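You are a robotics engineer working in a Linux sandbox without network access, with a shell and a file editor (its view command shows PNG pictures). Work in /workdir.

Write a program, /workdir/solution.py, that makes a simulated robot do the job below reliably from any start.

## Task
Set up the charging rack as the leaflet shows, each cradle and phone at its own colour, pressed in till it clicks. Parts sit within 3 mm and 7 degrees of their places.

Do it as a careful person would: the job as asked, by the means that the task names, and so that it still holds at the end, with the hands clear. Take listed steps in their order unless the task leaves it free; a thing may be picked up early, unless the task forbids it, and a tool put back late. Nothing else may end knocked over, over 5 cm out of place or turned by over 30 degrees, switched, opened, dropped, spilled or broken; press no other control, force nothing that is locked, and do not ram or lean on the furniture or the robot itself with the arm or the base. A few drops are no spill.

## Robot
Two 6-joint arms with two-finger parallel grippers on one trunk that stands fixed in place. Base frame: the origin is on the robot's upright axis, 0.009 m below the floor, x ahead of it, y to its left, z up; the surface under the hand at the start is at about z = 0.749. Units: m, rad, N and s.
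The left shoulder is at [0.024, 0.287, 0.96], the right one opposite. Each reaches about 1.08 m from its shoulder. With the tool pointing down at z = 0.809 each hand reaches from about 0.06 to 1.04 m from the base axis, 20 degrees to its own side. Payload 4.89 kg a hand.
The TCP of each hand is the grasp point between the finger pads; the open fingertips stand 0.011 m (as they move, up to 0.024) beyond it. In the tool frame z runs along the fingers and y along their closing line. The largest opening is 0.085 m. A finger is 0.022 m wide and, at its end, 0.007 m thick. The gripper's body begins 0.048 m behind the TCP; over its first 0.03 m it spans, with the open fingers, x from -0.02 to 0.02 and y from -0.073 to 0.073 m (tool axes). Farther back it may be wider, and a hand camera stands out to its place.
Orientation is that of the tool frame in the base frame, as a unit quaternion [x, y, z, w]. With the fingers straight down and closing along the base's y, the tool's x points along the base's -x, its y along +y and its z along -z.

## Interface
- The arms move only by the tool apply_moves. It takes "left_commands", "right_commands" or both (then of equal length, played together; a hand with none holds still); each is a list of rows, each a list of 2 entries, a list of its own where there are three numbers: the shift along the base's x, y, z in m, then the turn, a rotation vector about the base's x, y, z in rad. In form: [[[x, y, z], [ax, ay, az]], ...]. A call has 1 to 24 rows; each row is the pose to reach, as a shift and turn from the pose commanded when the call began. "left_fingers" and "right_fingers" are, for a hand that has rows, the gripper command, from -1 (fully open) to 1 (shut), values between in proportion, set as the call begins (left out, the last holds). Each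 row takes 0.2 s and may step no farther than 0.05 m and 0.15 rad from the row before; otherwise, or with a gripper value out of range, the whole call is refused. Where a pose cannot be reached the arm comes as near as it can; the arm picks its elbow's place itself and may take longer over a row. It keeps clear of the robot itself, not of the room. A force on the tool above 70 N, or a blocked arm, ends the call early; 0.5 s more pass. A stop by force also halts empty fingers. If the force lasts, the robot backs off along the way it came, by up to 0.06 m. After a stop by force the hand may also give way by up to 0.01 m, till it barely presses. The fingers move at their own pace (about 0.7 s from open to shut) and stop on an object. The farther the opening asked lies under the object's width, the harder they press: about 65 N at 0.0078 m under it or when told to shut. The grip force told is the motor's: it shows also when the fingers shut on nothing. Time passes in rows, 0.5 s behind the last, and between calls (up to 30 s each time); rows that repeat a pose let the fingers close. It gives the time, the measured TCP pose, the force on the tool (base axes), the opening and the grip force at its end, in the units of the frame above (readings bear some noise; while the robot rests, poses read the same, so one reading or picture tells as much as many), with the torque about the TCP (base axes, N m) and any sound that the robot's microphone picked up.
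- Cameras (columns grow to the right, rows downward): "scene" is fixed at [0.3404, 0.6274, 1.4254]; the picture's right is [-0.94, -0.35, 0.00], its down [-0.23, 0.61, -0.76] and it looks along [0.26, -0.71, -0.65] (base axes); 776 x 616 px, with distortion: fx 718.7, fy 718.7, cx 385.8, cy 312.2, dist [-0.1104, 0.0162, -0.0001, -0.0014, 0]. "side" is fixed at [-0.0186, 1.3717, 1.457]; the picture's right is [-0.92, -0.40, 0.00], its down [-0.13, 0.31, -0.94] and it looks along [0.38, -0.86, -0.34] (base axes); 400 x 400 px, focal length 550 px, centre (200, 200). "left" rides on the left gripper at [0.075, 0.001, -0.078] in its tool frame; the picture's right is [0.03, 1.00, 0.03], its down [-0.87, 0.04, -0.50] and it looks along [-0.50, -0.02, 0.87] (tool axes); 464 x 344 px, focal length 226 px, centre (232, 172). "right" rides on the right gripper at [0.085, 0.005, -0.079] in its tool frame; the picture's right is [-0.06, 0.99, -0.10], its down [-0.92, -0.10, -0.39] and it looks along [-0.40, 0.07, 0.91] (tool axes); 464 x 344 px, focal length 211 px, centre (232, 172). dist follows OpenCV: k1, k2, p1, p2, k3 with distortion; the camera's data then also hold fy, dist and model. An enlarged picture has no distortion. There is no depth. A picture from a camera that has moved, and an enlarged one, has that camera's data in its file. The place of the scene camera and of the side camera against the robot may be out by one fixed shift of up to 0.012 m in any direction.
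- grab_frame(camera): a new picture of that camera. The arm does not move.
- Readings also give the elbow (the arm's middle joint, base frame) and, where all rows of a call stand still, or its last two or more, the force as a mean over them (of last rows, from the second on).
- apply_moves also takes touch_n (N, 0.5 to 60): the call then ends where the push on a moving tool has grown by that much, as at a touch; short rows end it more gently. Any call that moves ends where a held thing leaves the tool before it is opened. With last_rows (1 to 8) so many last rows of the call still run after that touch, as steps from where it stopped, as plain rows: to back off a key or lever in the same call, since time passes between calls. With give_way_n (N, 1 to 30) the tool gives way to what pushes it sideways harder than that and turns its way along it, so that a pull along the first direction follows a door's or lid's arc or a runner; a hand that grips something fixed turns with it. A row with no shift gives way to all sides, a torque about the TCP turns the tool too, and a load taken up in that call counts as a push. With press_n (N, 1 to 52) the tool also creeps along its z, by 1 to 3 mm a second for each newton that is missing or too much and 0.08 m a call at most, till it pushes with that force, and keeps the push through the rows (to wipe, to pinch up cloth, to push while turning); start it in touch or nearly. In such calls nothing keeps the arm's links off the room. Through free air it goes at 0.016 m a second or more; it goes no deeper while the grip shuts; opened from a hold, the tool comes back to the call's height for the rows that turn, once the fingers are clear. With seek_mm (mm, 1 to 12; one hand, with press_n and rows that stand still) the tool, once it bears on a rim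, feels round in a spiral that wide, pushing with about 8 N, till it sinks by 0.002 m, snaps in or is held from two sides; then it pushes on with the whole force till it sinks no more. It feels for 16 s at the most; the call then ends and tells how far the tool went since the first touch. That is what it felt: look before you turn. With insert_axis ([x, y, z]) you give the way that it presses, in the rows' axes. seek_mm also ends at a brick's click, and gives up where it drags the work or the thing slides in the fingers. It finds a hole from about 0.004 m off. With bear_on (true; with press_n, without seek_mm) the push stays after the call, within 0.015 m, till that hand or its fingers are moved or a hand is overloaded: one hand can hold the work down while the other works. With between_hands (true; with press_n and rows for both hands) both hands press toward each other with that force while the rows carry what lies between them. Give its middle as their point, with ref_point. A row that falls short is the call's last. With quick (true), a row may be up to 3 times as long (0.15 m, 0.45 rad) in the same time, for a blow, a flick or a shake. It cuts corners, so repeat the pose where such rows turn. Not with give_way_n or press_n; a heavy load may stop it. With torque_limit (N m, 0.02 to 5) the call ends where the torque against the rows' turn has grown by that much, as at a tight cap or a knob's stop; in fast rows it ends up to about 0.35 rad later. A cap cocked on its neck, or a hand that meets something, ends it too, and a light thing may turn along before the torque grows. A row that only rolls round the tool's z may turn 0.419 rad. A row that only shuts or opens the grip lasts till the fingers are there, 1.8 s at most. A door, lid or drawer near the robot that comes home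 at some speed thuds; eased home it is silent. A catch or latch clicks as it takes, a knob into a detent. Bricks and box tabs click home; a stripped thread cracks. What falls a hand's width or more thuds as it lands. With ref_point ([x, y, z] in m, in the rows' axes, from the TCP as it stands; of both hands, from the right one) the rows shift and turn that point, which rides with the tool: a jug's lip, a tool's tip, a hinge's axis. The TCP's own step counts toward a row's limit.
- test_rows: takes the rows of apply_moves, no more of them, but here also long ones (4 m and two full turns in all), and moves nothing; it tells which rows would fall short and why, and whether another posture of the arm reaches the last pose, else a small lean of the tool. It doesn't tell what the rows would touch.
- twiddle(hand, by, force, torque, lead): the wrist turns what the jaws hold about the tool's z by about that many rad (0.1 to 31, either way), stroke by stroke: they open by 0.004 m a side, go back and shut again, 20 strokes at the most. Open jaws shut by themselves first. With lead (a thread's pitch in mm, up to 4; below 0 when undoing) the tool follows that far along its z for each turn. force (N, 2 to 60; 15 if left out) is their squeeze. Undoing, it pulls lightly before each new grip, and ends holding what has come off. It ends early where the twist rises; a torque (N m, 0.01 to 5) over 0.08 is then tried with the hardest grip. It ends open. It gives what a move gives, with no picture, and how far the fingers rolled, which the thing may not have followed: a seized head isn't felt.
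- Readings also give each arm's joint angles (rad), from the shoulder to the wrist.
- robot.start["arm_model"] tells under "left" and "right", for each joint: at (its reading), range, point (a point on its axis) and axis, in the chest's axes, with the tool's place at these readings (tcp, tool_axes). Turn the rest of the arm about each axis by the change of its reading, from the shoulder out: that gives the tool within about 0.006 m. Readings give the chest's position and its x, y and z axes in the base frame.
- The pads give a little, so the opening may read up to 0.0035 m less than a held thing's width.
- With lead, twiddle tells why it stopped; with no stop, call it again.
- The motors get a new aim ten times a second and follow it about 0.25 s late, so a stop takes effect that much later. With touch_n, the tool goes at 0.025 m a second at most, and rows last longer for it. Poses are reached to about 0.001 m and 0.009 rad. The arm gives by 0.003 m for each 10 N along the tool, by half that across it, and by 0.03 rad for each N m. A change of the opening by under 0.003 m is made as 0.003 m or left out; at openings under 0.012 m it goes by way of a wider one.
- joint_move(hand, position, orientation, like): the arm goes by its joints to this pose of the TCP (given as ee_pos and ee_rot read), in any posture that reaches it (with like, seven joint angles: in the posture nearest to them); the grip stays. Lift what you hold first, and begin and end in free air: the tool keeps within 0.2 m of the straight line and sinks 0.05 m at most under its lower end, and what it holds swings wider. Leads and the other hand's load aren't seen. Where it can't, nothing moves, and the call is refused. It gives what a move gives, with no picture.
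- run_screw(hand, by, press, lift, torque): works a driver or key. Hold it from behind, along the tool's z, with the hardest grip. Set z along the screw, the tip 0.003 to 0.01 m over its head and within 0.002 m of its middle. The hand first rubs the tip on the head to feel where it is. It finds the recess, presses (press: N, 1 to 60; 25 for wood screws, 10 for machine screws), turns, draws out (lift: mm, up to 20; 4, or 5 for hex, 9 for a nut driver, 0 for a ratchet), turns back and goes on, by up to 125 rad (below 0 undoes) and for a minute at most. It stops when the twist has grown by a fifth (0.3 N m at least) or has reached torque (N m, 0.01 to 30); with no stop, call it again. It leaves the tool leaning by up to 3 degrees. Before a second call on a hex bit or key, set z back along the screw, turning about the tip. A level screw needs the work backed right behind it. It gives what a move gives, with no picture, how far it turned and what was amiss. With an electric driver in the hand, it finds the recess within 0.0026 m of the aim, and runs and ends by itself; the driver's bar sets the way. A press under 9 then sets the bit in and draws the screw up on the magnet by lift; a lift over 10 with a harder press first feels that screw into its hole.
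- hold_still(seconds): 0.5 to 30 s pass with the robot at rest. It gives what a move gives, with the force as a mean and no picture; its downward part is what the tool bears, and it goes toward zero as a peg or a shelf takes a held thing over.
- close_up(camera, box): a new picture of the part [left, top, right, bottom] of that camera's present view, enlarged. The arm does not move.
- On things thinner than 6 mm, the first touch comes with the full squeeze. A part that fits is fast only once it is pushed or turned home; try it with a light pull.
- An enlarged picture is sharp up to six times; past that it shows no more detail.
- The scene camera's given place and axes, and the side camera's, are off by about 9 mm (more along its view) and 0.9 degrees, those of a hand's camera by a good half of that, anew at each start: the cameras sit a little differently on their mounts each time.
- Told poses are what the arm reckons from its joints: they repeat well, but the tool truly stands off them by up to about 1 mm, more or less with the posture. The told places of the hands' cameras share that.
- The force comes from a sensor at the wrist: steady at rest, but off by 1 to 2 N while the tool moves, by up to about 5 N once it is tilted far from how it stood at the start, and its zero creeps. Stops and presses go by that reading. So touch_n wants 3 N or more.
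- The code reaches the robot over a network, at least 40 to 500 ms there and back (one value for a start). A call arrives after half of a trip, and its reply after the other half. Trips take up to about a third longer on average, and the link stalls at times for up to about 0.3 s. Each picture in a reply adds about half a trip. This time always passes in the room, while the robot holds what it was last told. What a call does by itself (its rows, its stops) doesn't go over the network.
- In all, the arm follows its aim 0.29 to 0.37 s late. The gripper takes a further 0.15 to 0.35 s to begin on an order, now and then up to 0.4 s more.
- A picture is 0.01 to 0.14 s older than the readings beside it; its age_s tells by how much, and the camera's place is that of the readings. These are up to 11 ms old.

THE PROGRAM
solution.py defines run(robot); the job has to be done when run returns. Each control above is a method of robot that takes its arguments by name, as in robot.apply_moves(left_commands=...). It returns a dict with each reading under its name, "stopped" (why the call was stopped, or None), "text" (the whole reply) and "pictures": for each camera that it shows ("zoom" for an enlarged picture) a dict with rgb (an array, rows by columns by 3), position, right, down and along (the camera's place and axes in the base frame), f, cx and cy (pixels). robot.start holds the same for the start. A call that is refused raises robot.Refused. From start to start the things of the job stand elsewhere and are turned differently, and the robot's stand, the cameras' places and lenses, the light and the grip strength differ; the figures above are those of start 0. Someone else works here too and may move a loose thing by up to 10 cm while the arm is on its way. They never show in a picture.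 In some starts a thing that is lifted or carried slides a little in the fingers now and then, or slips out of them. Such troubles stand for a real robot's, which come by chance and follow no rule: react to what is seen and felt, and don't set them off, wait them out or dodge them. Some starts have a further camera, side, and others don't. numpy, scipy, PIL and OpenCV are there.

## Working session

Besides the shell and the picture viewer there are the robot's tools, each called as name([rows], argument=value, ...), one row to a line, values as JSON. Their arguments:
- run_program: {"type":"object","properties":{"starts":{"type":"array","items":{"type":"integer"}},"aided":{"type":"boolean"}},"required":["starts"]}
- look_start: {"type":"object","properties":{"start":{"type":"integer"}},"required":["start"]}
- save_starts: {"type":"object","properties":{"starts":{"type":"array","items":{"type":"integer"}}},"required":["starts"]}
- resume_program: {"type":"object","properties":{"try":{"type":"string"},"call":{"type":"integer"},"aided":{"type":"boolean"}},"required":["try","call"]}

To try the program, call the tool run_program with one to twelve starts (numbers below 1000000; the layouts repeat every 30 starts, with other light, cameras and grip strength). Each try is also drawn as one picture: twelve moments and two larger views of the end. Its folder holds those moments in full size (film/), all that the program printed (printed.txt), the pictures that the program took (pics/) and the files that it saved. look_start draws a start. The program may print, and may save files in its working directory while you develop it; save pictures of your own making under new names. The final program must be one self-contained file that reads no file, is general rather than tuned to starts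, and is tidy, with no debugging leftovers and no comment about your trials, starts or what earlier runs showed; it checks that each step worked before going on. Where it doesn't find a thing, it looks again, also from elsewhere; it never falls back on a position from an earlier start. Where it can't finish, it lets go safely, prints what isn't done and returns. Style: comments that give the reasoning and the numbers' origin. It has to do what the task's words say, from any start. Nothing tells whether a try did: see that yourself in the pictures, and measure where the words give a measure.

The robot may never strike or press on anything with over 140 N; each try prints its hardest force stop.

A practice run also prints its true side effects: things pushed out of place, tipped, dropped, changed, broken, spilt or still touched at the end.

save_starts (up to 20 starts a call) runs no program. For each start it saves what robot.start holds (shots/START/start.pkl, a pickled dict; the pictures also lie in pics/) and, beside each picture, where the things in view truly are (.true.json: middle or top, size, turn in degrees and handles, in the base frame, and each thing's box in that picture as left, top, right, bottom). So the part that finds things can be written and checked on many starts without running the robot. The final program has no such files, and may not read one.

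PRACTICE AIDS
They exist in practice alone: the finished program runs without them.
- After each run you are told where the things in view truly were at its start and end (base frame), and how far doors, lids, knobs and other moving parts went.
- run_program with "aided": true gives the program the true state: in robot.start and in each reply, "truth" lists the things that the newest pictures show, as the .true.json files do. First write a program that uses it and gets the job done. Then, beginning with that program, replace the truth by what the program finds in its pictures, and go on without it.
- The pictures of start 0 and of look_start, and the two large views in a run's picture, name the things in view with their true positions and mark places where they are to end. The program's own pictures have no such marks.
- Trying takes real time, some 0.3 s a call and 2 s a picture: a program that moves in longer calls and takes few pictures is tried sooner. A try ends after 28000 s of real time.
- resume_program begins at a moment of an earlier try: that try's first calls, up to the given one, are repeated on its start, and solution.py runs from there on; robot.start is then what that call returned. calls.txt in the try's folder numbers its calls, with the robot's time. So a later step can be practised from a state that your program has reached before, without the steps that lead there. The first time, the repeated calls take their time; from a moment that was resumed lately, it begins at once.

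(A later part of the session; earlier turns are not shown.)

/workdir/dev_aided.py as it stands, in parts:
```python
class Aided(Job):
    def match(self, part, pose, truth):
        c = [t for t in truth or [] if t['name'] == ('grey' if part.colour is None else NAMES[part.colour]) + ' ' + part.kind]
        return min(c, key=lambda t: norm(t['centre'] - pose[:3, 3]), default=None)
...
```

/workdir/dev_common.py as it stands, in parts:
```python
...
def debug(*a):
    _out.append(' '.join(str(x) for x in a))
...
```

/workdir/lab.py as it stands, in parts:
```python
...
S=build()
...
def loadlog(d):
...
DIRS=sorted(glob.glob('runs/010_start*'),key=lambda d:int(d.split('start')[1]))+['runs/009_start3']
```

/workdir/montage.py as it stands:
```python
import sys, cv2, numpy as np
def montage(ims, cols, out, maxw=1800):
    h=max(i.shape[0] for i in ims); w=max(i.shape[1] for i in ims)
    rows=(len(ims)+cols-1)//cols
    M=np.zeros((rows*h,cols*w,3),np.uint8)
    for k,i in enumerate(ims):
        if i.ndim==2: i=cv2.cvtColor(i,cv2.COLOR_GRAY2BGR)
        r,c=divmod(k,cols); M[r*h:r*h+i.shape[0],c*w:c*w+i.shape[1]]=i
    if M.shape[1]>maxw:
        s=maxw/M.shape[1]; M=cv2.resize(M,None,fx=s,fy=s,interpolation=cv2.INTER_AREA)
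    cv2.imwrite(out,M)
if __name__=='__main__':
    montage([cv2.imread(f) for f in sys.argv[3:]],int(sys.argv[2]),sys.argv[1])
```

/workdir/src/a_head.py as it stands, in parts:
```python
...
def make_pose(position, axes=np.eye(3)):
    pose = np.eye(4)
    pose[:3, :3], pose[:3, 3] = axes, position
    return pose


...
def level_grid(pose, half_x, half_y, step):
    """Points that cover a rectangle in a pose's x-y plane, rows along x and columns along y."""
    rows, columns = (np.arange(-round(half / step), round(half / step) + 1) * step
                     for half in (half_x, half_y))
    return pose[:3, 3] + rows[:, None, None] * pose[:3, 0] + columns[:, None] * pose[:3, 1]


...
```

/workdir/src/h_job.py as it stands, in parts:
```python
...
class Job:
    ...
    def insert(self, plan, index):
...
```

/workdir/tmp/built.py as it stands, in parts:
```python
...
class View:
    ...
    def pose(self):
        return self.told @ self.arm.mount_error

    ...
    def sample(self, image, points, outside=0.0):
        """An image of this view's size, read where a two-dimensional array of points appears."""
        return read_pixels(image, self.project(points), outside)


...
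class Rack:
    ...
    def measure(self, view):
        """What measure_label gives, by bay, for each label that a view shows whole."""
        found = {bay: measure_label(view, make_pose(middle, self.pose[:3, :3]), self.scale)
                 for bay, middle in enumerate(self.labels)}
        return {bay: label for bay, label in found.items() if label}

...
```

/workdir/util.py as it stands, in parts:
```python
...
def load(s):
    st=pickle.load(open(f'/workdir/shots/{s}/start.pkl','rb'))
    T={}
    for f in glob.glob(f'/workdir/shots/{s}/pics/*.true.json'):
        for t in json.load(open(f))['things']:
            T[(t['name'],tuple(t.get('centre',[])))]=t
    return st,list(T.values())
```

```bash
cd /workdir && awk '/^2[0-9][0-9]\./{f=1} /^3[3-9][0-9]\./{f=0} f' runs/013_start7/debug.txt | cut -c1-150; echo ======; awk '/^4[0-9][0-9]\./{f=1} /^5[0-9][0-9]\./{f=0} f' runs/013_start10/debug.txt | cut -c1-150; echo ======; cut -c1-150 runs/013_start12/debug.txt | grep -v "^  pressed"
```

```text
238.9 cradle for bay 2 from the right 1 right cost 0.4 w 22.9 tilt 15
  labels (4, 3) True [ 0.5 -0.1 -0. ] held off [-0.  -0.2 -1.9] 1 w 22.4
  proud 6.7 []
  labels (4, 4) True [-0.   0.3  0. ] held off [-0.9  0.4  0.4] 1 w 22.4
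  proud 6.0 []
  labels (4, 4) True [-0.1  0.   0. ] held off [-0.4 -0.1  0.7] 0 w 22.4
  proud 5.3 []
  labels (4, 4) True [ 0.2 -0.2  0. ] held off [-0.3  0.2  0.6] 1 w 22.4
  proud 6.6 []
  TROUBLE 289.8 it does not go into its seat 0.0224 [550.7 -44.2 820.4]
   CHANGED cradle for bay 2 from the right [364.  95. 756.] {'centre': [0.562, -0.043, 0.768], 'yaw': -83.0, 'tilt': 0}
320.1 cradle for bay 1 from the right 0 right cost -0.4 w 22.9 tilt 0
  labels (4, 3) True [-0.2  0.5  0. ] held off [-1.1  0.3 -0.5] 0 w 22.4
  proud 1.3 []
  pressed [-3.  -1.3 11.6] [ 0.1  0.  -0.1] [-0.1 -0.1 -4.6] []
  touch 0.7 tilt 0.0
  pressed [-3.2 -2.4 42.4] [-0.4 -0.4 -1.3] [ -2.6  -1.  -20.7] ['snap']
======
434.6 divider 4 left cost 1.5 w 76.2 tilt 0
  labels (0, 3) side [ 1.  -1.2  0. ] held off [ 0.8  0.2 -0.4] 0 w 76.0
  proud 7.5 []
  labels (0, 3) side [0.2 0.3 0. ] held off [-0.5  0.5  0.3] 0 w 76.0
  proud 7.2 []
  labels (0, 3) side [-0. -0.  0.] held off [-0.7  0.6  0.1] 0 w 76.0
  proud 7.2 []
  labels (0, 3) side [0.  0.1 0. ] held off [-0.6  0.4  0.3] 0 w 76.0
  proud 7.2 []
  TROUBLE 494.3 it does not go into its seat 0.076 [631.3  77.8 839.7]
   CHANGED divider [619. 233. 783.] {'centre': [0.626, 0.092, 0.791], 'yaw': 105.0, 'tilt': 57}
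======
16
90.9 cradle for bay 2 from the right 1 right cost -0.1 w 22.4 tilt 15
  labels (5, 4) True [-0.4 -0.2  0. ] held off [ 0.4 -0.2  0.7] 0 w 22.0
  proud 0.7 []
128.8 cradle for bay 1 from the right 0 right cost 2.1 w 74.5 tilt 15
  labels (2, 3) True [ 0.2 -0.   0. ] held off [-0.1  0.4  0.3] 0 w 74.4
  proud 0.4 ['snap']
179.9 cradle for bay 3 from the right 2 right cost 1.4 w 22.4 tilt 15
  labels (5, 4) True [-0.2  0.3  0. ] held off [0.1 0.1 0.1] 0 w 22.0
  proud 6.1 []
  labels (5, 5) True [-0.  -0.1  0. ] held off [-0.3  0.1  0.5] 1 w 22.0
  proud 0.3 []
230.8 cradle for bay 5 from the right 4 left cost 0.9 w 22.4 tilt 15
  labels (3, 3) True [-0.4 -1.5  0. ] held off [0.  0.4 0.4] 0 w 22.0
  proud 0.6 []
275.9 cradle for bay 4 from the right 3 left cost 3.2 w 74.5 tilt 15
  labels (2, 4) True [0.1 0.5 0. ] held off [-0.7  0.3  0. ] 0 w 74.4
  proud 1.2 []
331.5 divider 0 left cost 0.8 w 3.7 tilt 30
  labels (3, 4) True [-0.8 -0.2  0. ] held off [ 0.6 -0.2 -0.2] 1 w 3.6
  proud -0.4 []
372.7 divider 1 left cost 0.4 w 3.7 tilt 15
  labels (4, 4) True [ 0.3 -0.1  0. ] held off [ 0.5 -1.6 -5.6] 1 w 3.6
  proud 0.8 []
416.5 divider 2 left cost -0.0 w 3.7 tilt 15
  labels (5, 5) True [-0.2  0.2  0. ] held off [-0.3  1.5 -5.3] 1 w 3.6
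  proud 5.5 []
  labels (5, 5) True [0.1 0.  0. ] held off [-0.5  0.6  0.4] 0 w 3.6
  proud 0.0 []
472.1 divider 3 left cost 0.2 w 3.7 tilt 15
  labels (5, 4) True [-0.1  0.3  0. ] held off [ 0.6  0.3 -5.8] 1 w 3.6
  proud 0.3 []
520.4 divider 4 left cost -0.1 w 3.7 tilt 15
   STOP 541.7 stopped in row 6 (left hand): the held thing left the tool; the commanded pose is now the measured one
  TROUBLE 541.7 stopped in row 6 (left hand): the held thing left the tool; the commanded pose is now the measured one 0.0 [815.7 250.3 868.4]
   CHANGED divider [814. 251. 781.] {'centre': [0.793, 0.24, 0.764], 'yaw': 88.0, 'tilt': 84}
573.6 divider 4 left cost 0.6 w 3.7 tilt 15
  labels (3, 3) True [-0.1 -0.4  0. ] held off [-0.2  1.2 -0. ] 0 w 3.6
  proud 7.5 []
  labels (3, 3) True [0.2 0.1 0. ] held off [-0.2 -0.2 -0.3] 0 w 3.6
  proud 7.4 []
  labels (3, 3) True [0.3 0.  0. ] held off [-0.1 -0.9 -0. ] 0 w 3.6
  proud 7.2 []
  labels (3, 3) True [-0.   0.1  0. ] held off [-0.7 -0.6 -0.3] 0 w 3.6
  proud 6.2 []
  TROUBLE 634.8 it does not go into its seat 0.0036 [893.4  99.5 847.3]
   CHANGED divider [951. 221. 781.] {'centre': [0.898, 0.097, 0.792], 'yaw': -92.0, 'tilt': 7}
672.5 divider 4 left cost -0.2 w 3.7 tilt 15
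  labels (4, 3) True [-0.  -0.6  0. ] held off [-0.7 -0.5 -0.5] 0 w 3.6
  proud -0.4 []
716.2 phone for bay 1 from the right 0 right cost 0.3 w 8.4 tilt 15
  labels (5, 3) True [0.5 1.1 0. ] held off [ 0.2 -1.2 -0.5] 0 w 8.4
  proud 1.5 []
765.8 phone for bay 2 from the right 1 right cost 0.5 w 8.4 tilt 15
  labels (5, 3) True [-0.  0.  0.] held off [-0.3  0.3  0.5] 0 w 8.4
  proud 1.0 []
817.8 phone for bay 3 from the right 2 left cost 1.4 w 8.4 tilt 15
  labels (5, 4) True [-0.6 -0.9  0. ] held off [-0.6  0.  -0. ] 0 w 8.4
  proud 1.2 []
870.3 phone for bay 5 from the right 4 right cost 2.2 w 8.4 tilt 30
  labels (4, 5) True [0.9 0.9 0. ] held off [ 0.   0.8 -1.6] 0 w 8.4
  proud 0.5 []
929.3 phone for bay 4 from the right 3 right cost 5.0 w 59.6 tilt 45
   STOP 959.4 stopped in row 6 (right hand): the held thing left the tool; the commanded pose is now the measured one
  TROUBLE 959.4 stopped in row 6 (right hand): the held thing left the tool; the commanded pose is now the measured one 0.0 [ 910.7 -121.5  902.7]
   CHANGED divider [890.8 -79.4 792.4] {'centre': [0.892, -0.076, 0.792], 'yaw': 88.0, 'tilt': 6}
   CHANGED phone for bay 4 from the right [ 912. -190.  815.] {'centre': [0.885, -0.144, 0.779], 'yaw': -92.0, 'tilt': 93}
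real 789.2429354190826
```

```bash
cd /workdir && python3 - <<'EOF'
import pickle,cv2
from montage import montage
L=pickle.load(open('runs/013_start12/log.pkl','rb'))
ims=[];seen={}
for e in L['log']:
    if e['tag'].startswith('after') or e['tag']=='trouble':
        seen[e['tag']]=seen.get(e['tag'],0)+1
        if e['tag']=='trouble' or seen[e['tag']] in (1,4): ims.append(e['pic']['rgb'][...,::-1])
L=pickle.load(open('runs/011_start14/log.pkl','rb'))
ims+=[e['pic']['rgb'][...,::-1] for e in L['log'] if e['tag']=='trouble']
print(seen,len(ims)); montage(ims,4,'tmp/m.png',1856)
EOF
```

```text
{'trouble': 3, 'after550': 7, 'after649': 7, 'after972': 7} 10
```

View /workdir/tmp/m.png

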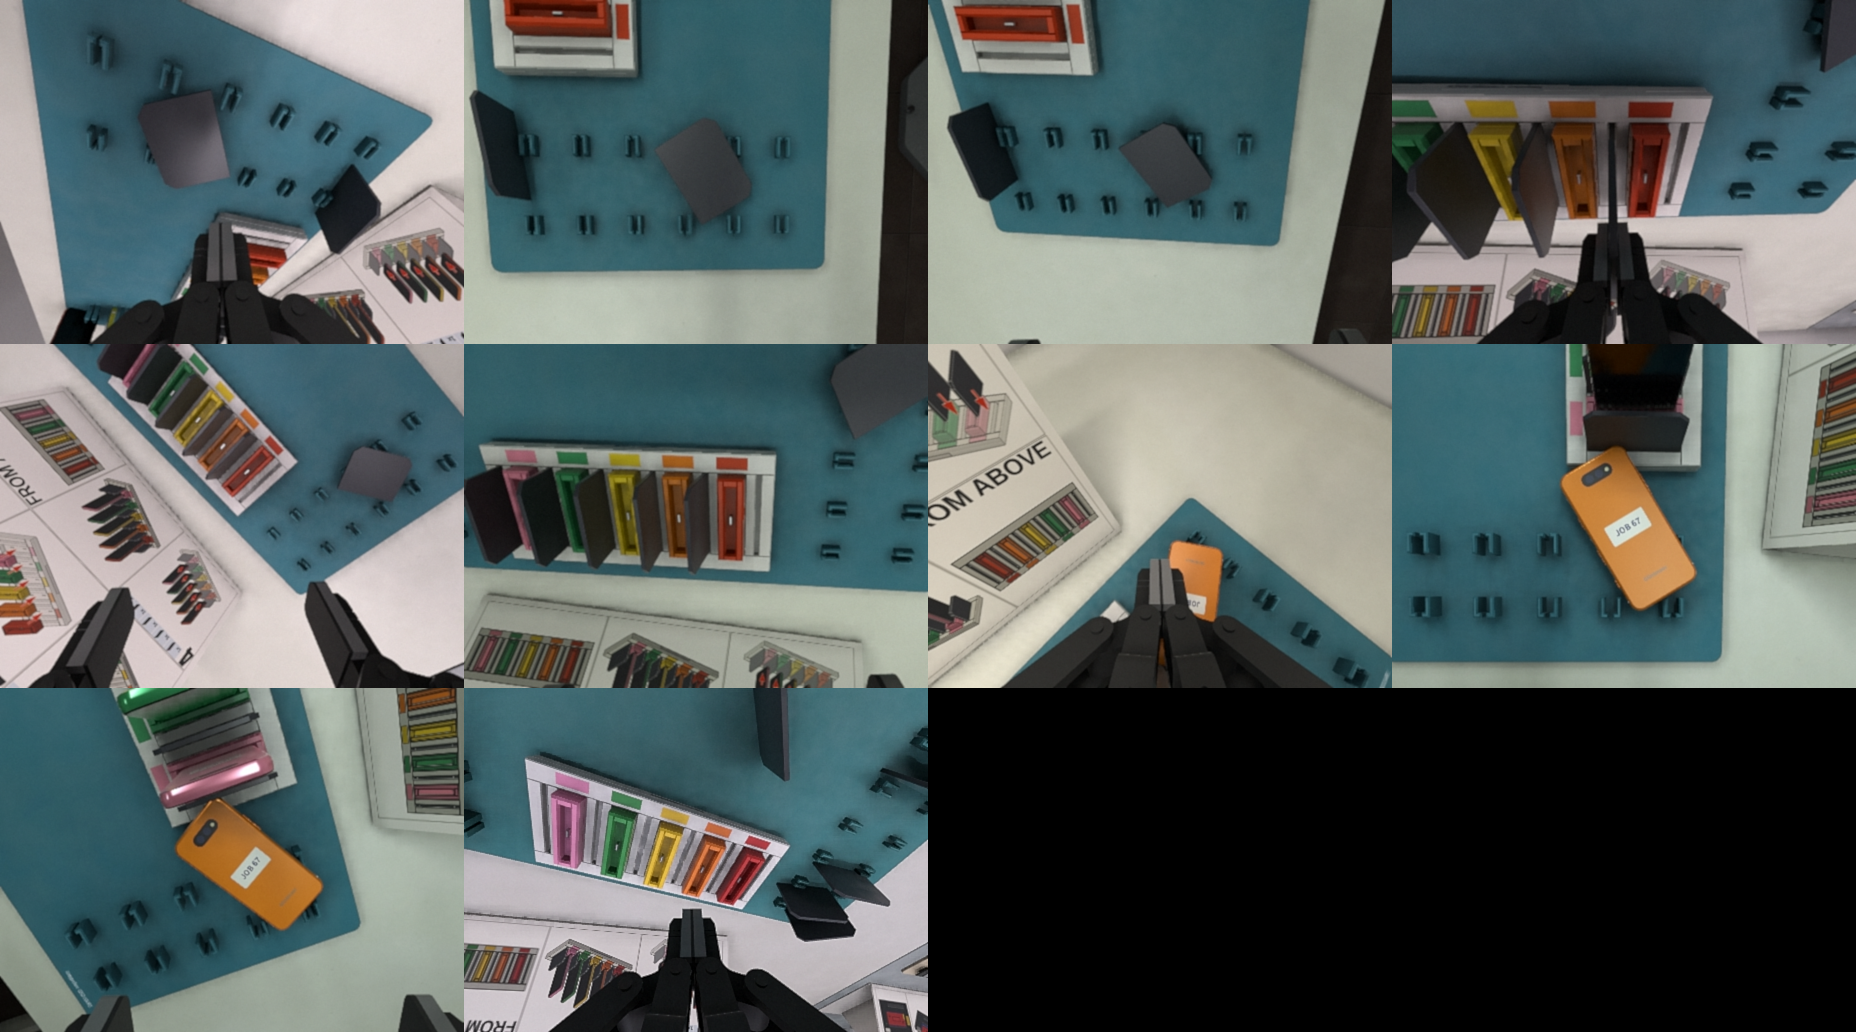

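```bash
cd /workdir && python3 - <<'EOF'
import re,glob,pickle,numpy as np
np.set_printoptions(precision=3,suppress=True,linewidth=200)
for f in sorted(glob.glob('runs/013_*/debug.txt'))+glob.glob('runs/011_*/printed.txt'):
    out=[];first=False
    for l in open(f):
        m=re.match(r'[\d.]+ (\w)',l)
        if m: k=m.group(1); first=True
        m=re.search(r'held off \[(.*?)\] (\d+)',l)
        if m and first:
            v=np.array(m.group(1).split(),float); first=False
            out.append(k+('' if np.abs(v).max()<2 and int(m.group(2))<2 else str(v)+m.group(2)))
    print(f[5:17],' '.join(out))
L=pickle.load(open('runs/013_start12/log.pkl','rb'))
for i,(n,kw,r) in enumerate(L['calls']):
    if r.get('stopped') and 'left the tool' in r['stopped']:
        for n,kw,r in L['calls'][i-1:i+1]:
            a='left' if 'left_commands' in kw else 'right'
            print(i,r['t'],r[a+'_ee_pos'],r[a+'_width'],r[a+'_finger_force'],r[a+'_force'],r.get('heard'))
            print(np.array(kw[a+'_commands']).reshape(-1,6)[:9])
EOF
```

```text
013_start0/d c c c c c[-0.6  1.5 -5.7]1 d d d d d d p p p p p[ -0.1   0.1 -10.2]0
013_start10/ c c c c c d d[-0.4  0.1 -3.5]1 d d d d p p p p p
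013_start11/ c c c c c d d d d d d p p p p p
013_start12/ c c c c c d d[ 0.5 -1.6 -5.6]1 d[-0.3  1.5 -5.3]1 d[ 0.6  0.3 -5.8]1 d d p p p p
013_start2/d c c c c c d d d d d d p p p p p
013_start3/d c c c c c d d d d d d p p p p p
013_start4/d c c c c c d d d[ 0.5 -0.  -6.7]1 d d d p p p p[ 0.1 -0.3 -6.3]0 p
013_start5/d c c c c c d d d d d d p p p p p
013_start6/d c c c c c d d d d d d p p p p p
013_start7/d c c c c c c d d d d d d p p p p p
013_start8/d c c[ 0.6 -0.7 -2.1]3 c c c d d[ 0.2  0.7 -2.6]0 d d d d p p p p p[-1.1  1.1 -6.7]2
013_start9/d c c c c c d d d d d d p p p p p
011_start1/p c c c c c d d d d d d p p p p p
011_start14/ c c c c c d d d d d p p[-0.3 -0.4 -2.3]0 p p p
255 539.9 [0.8128, 0.2536, 0.8096] 0.0036 80.5 [-1.6, -0.9, 0.2] None
[[0 0 0 0 0 0]
 [0 0 0 0 0 0]
 [0 0 0 0 0 0]]
255 541.7 [0.8157, 0.2503, 0.8684] 0.0 68.4 [1.2, -0.5, 0.0] None
[[ 0.     0.     0.015  0.    -0.002 -0.   ]
 [ 0.     0.     0.043  0.001 -0.005 -0.   ]
 [ 0.     0.001  0.058  0.001 -0.007 -0.   ]
 [ 0.001 -0.     0.058  0.002 -0.006  0.008]
 [ 0.002 -0.003  0.058  0.005 -0.003  0.031]
 [ 0.005 -0.008  0.058  0.01  -0.     0.069]
 [ 0.008 -0.014  0.058  0.015  0.004  0.118]
 [ 0.012 -0.022  0.058  0.021  0.008  0.178]
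 [ 0.016 -0.03   0.058  0.027  0.013  0.247]]
455 954.2 [0.9108, -0.1882, 0.8672] 0.0596 82.7 [2.2, -0.4, 0.1] None
[[0 0 0 0 0 0]
 [0 0 0 0 0 0]
 [0 0 0 0 0 0]]
455 959.4 [0.9107, -0.1215, 0.9027] 0.0 23.0 [1.3, -0.2, -0.7] None
[[-0.    -0.     0.018  0.003  0.001 -0.   ]
 [-0.    -0.     0.035  0.006  0.001 -0.   ]
 [-0.     0.012  0.035  0.006  0.001 -0.   ]
 [-0.     0.04   0.035  0.006  0.001 -0.   ]
 [-0.     0.067  0.035  0.006  0.001 -0.   ]
 [-0.     0.08   0.035  0.006  0.001 -0.   ]
 [-0.     0.08   0.048  0.006  0.001 -0.   ]
 [-0.     0.08   0.079  0.006  0.001 -0.   ]
 [-0.     0.08   0.116  0.006  0.001 -0.   ]]
```

```bash
cd /workdir && cat > t2.py <<'EOF'
from lab import *
np.set_printoptions(precision=0,suppress=True,linewidth=220)
for d in DIRS:
    L,arms,views,rack=loadlog(d)
    for n in ('right','left'):
        W=[];C=[];M=[]
        for v in views:
            if v.tag=='cal' and v.arm.name==n and v.focal>v.arm.lens['f']*1.05:
                f=rack.measure(v)
                if len(f)==5:
                    W.append(np.median([x[2] for x in f.values()],0)); C.append([x[1] for x in f.values()])
                    M.append(np.median(v.sample(v.rgb,S.level_grid(rack.pose@S.make_pose([-0.075,0,0]),0.004,0.1,0.002)).reshape(-1,3),0))
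        print(d[9:],n[0],np.median(W,0),np.ptp(W,axis=0)[1],np.median(M,0),*np.median(C,0))
EOF
python3 t2.py; python3 - <<'EOF'
import pickle,glob,sys
sys.path.insert(0,'/workdir')
from montage import montage
ims=[]
for s in (1,5,7,14):
    L=pickle.load(open(f'/workdir/runs/010_start{s}/log.pkl','rb'))
    for tag,k in (('divider',0),('divider',2),('phone',1),('cradle',3)):
        ims.append([e['pic']['rgb'][...,::-1] for e in L['log'] if e['tag']==tag][k])
montage(ims,4,'/workdir/tmp/m.png',1856)
EOF
```

```text
start0 r [221. 205. 197.] 42.55713 [ 65.  98. 101.] [211. 129. 149.] [ 77. 134.  86.] [220. 179.  63.] [219. 122.  57.] [180.  68.  56.]
start0 l [184. 177. 167.] 46.058594 [52. 80. 82.] [183. 114. 132.] [ 62. 115.  73.] [182. 155.  54.] [182. 105.  50.] [152.  61.  49.]
start1 r [139. 147. 135.] 47.219727 [37. 68. 66.] [137.  92. 108.] [45. 99. 55.] [143. 130.  37.] [143.  84.  37.] [120.  44.  39.]
start1 l [153. 160. 147.] 30.245117 [41. 74. 72.] [149.  98. 114.] [ 48. 106.  59.] [157. 138.  40.] [156.  90.  42.] [132.  48.  44.]
start2 r [206. 206. 196.] 47.27246 [ 60. 105. 102.] [206. 135. 162.] [ 71. 144.  82.] [213. 179.  57.] [212. 119.  62.] [178.  64.  66.]
start2 l [179. 183. 173.] 52.48584 [49. 90. 87.] [177. 114. 141.] [ 57. 123.  66.] [185. 157.  48.] [187. 105.  55.] [158.  56.  58.]
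start4 r [191. 170. 164.] 46.569336 [49. 78. 81.] [189. 104. 130.] [ 61. 117.  69.] [195. 148.  34.] [198.  93.  38.] [167.  48.  41.]
start4 l [171. 153. 150.] 53.36133 [44. 72. 76.] [175.  93. 119.] [ 51. 105.  60.] [181. 137.  31.] [185.  87.  34.] [156.  43.  37.]
start5 r [166. 164. 160.] 22.779297 [51. 81. 86.] [155.  98. 117.] [ 55. 103.  68.] [165. 144.  52.] [162.  96.  46.] [137.  54.  45.]
start5 l [143. 150. 150.] 39.713867 [42. 71. 77.] [139.  95. 116.] [46. 98. 65.] [144. 134.  48.] [141.  88.  44.] [122.  50.  43.]
start6 r [192. 187. 191.] 9.375977 [50. 83. 93.] [187. 117. 149.] [ 61. 128.  82.] [193. 166.  55.] [190. 109.  54.] [161.  61.  55.]
start6 l [200. 195. 207.] 31.585938 [52. 87. 99.] [206. 128. 167.] [ 68. 134.  90.] [203. 171.  59.] [203. 115.  58.] [174.  66.  62.]
start7 r [180. 173. 158.] 34.129883 [52. 81. 81.] [174. 108. 119.] [ 60. 112.  67.] [178. 152.  46.] [174. 100.  41.] [144.  54.  40.]
start7 l [179. 178. 164.] 57.282227 [52. 83. 84.] [174. 114. 126.] [ 60. 113.  72.] [178. 156.  50.] [178. 105.  46.] [152.  59.  45.]
start8 r [167. 175. 164.] 51.65918 [47. 87. 83.] [159. 104. 128.] [ 53. 116.  63.] [175. 153.  45.] [174.  98.  48.] [145.  51.  52.]
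start8 l [151. 152. 140.] 28.842285 [38. 71. 68.] [146.  90. 112.] [47. 99. 53.] [159. 132.  39.] [159.  85.  41.] [135.  42.  43.]
start12 r [175. 180. 170.] 42.464355 [ 49.  91. 100.] [169. 112. 127.] [ 54. 124.  80.] [176. 167.  33.] [180. 108.  30.] [157.  58.  34.]
start12 l [171. 177. 166.] 58.802734 [47. 85. 92.] [176. 110. 125.] [ 52. 120.  73.] [176. 162.  32.] [179. 105.  29.] [156.  60.  34.]
start14 r [207. 199. 194.] 38.996094 [ 64. 106. 108.] [202. 124. 155.] [ 70. 135.  81.] [217. 176.  59.] [214. 114.  59.] [180.  63.  62.]
start14 l [194. 189. 187.] 52.44043 [56. 94. 98.] [191. 119. 150.] [ 64. 127.  76.] [201. 165.  55.] [197. 109.  57.] [168.  60.  61.]
start15 r [186. 173. 159.] 19.454102 [58. 89. 85.] [181. 108. 123.] [ 64. 114.  66.] [190. 153.  49.] [186. 100.  48.] [162.  57.  49.]
start15 l [172. 168. 161.] 42.504395 [49. 82. 84.] [165. 105. 128.] [ 58. 109.  69.] [174. 148.  51.] [176. 101.  50.] [149.  54.  50.]
start17 r [172. 165. 165.] 38.143555 [46. 77. 84.] [169.  98. 127.] [ 52. 109.  66.] [176. 143.  40.] [175.  92.  43.] [148.  49.  46.]
start17 l [155. 143. 142.] 34.459473 [41. 68. 72.] [157.  86. 111.] [48. 95. 56.] [161. 126.  35.] [160.  81.  38.] [136.  44.  40.]
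start3 r [194. 176. 176.] 38.719727 [54. 84. 86.] [188. 106. 137.] [ 60. 114.  69.] [199. 151.  47.] [197.  98.  50.] [168.  53.  54.]
start3 l [183. 172. 175.] 45.712402 [50. 82. 87.] [174. 102. 134.] [ 58. 110.  69.] [188. 148.  49.] [190.  98.  54.] [163.  54.  58.]
```

View /workdir/tmp/m.png

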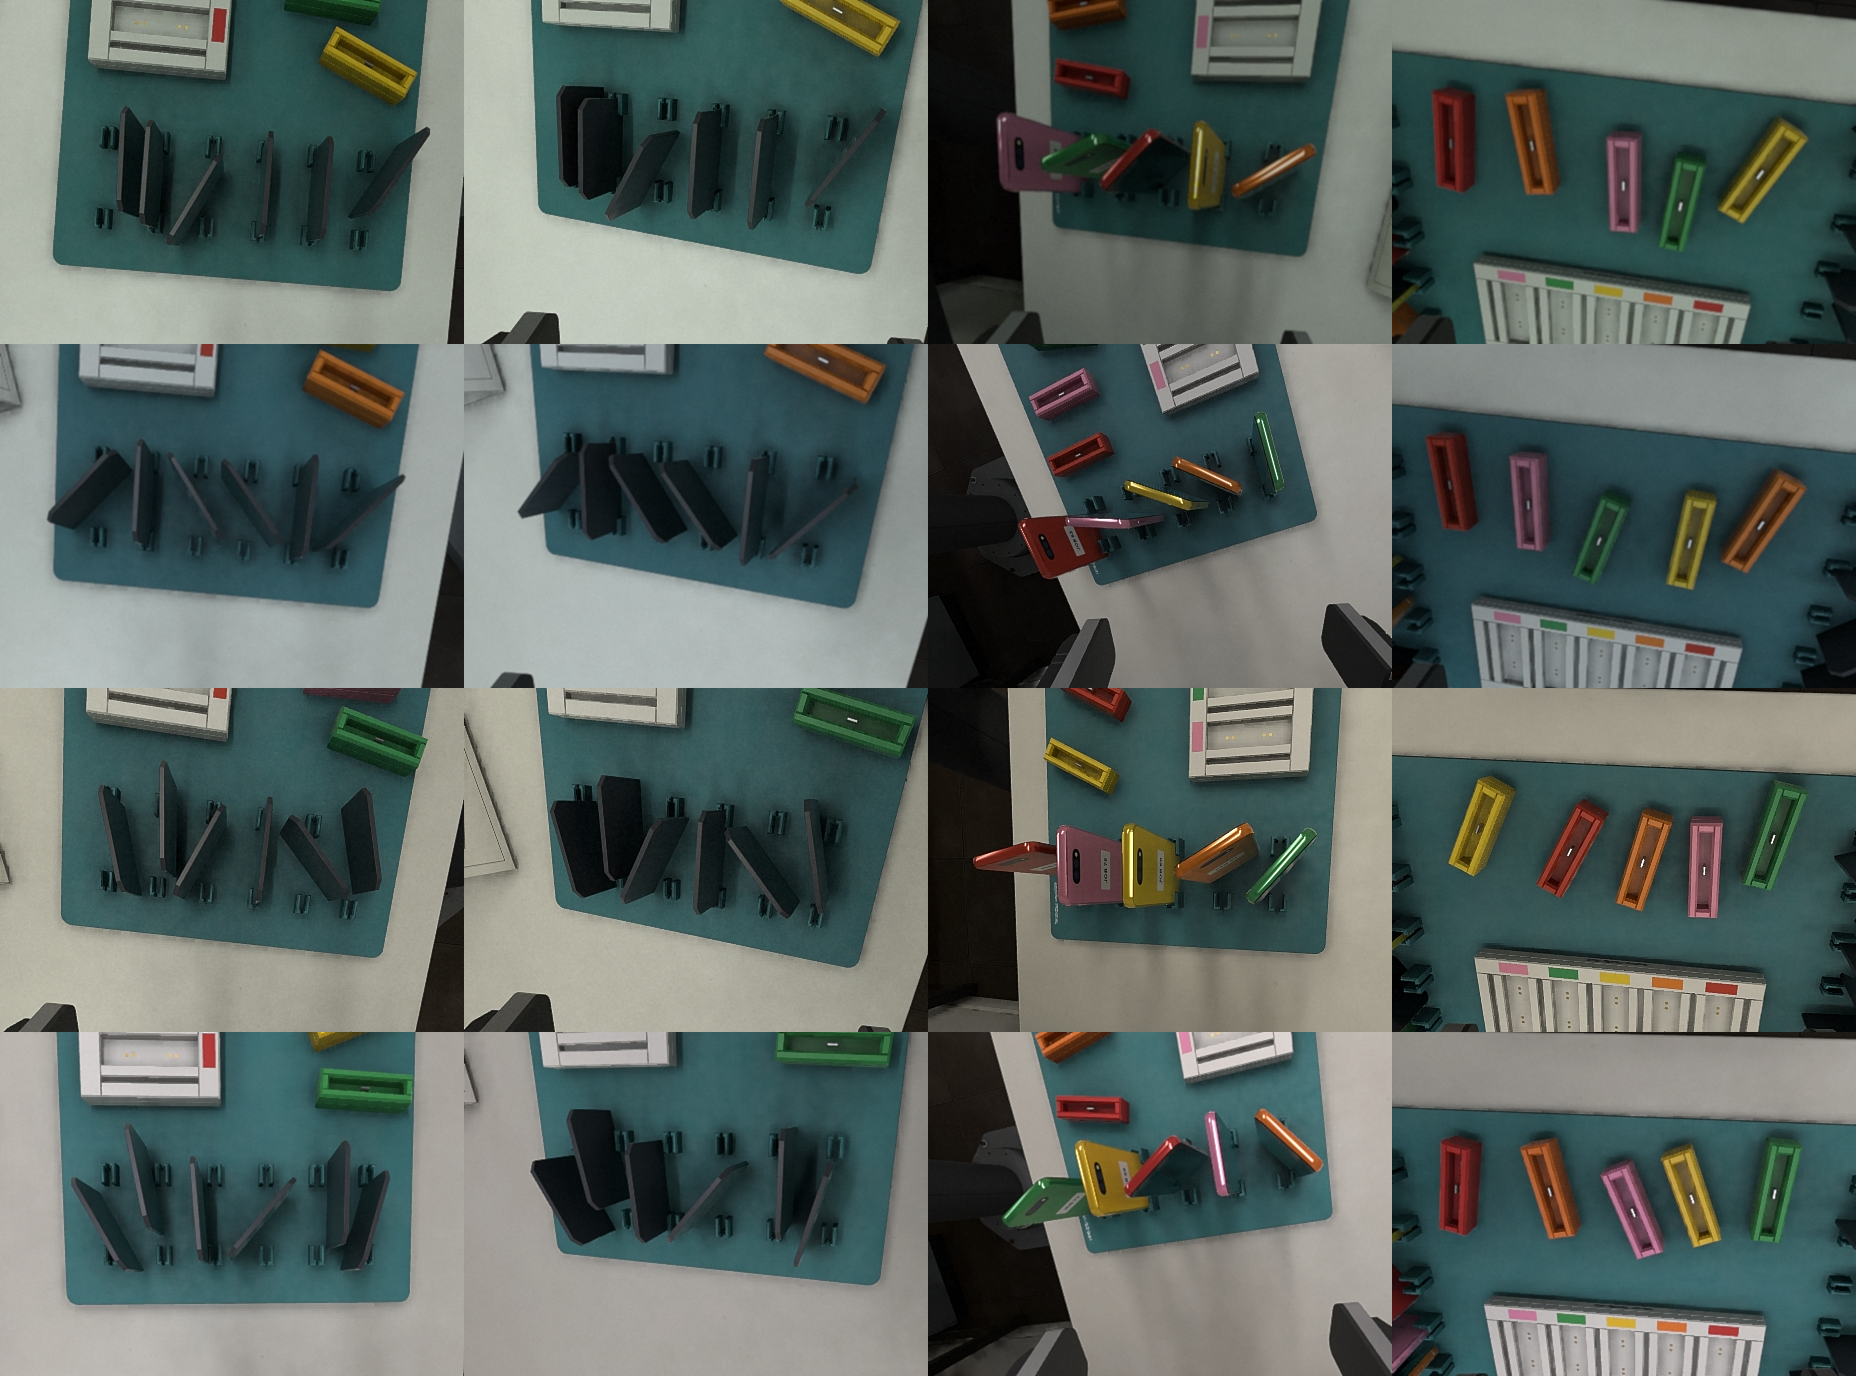

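```bash
cd /workdir && python3 - <<'EOF'
import pickle,glob,sys
from montage import montage
ims=[]
for s,ks in ((0,(4,9,17)),(10,(2,11,12)),(12,(1,8,17))):
    L=pickle.load(open(f'runs/013_start{s}/log.pkl','rb'))
    W=[e for e in L['log'] if e['tag']=='watch'];O=[e for e in L['log'] if e['tag']=='own'];A=[e for e in L['log'] if e['tag']=='again']
    for k in ks[:3]:
        if s==10 and k==12: continue
        a=[e for e in A if e['extra']['part']==W[k]['extra']['part']][0]
        ims+=[x['pic']['rgb'][...,::-1] for x in (a,W[k],O[k])]
montage(ims,6,'tmp/m.png',2000)
EOF
```

```text
(no output)
```

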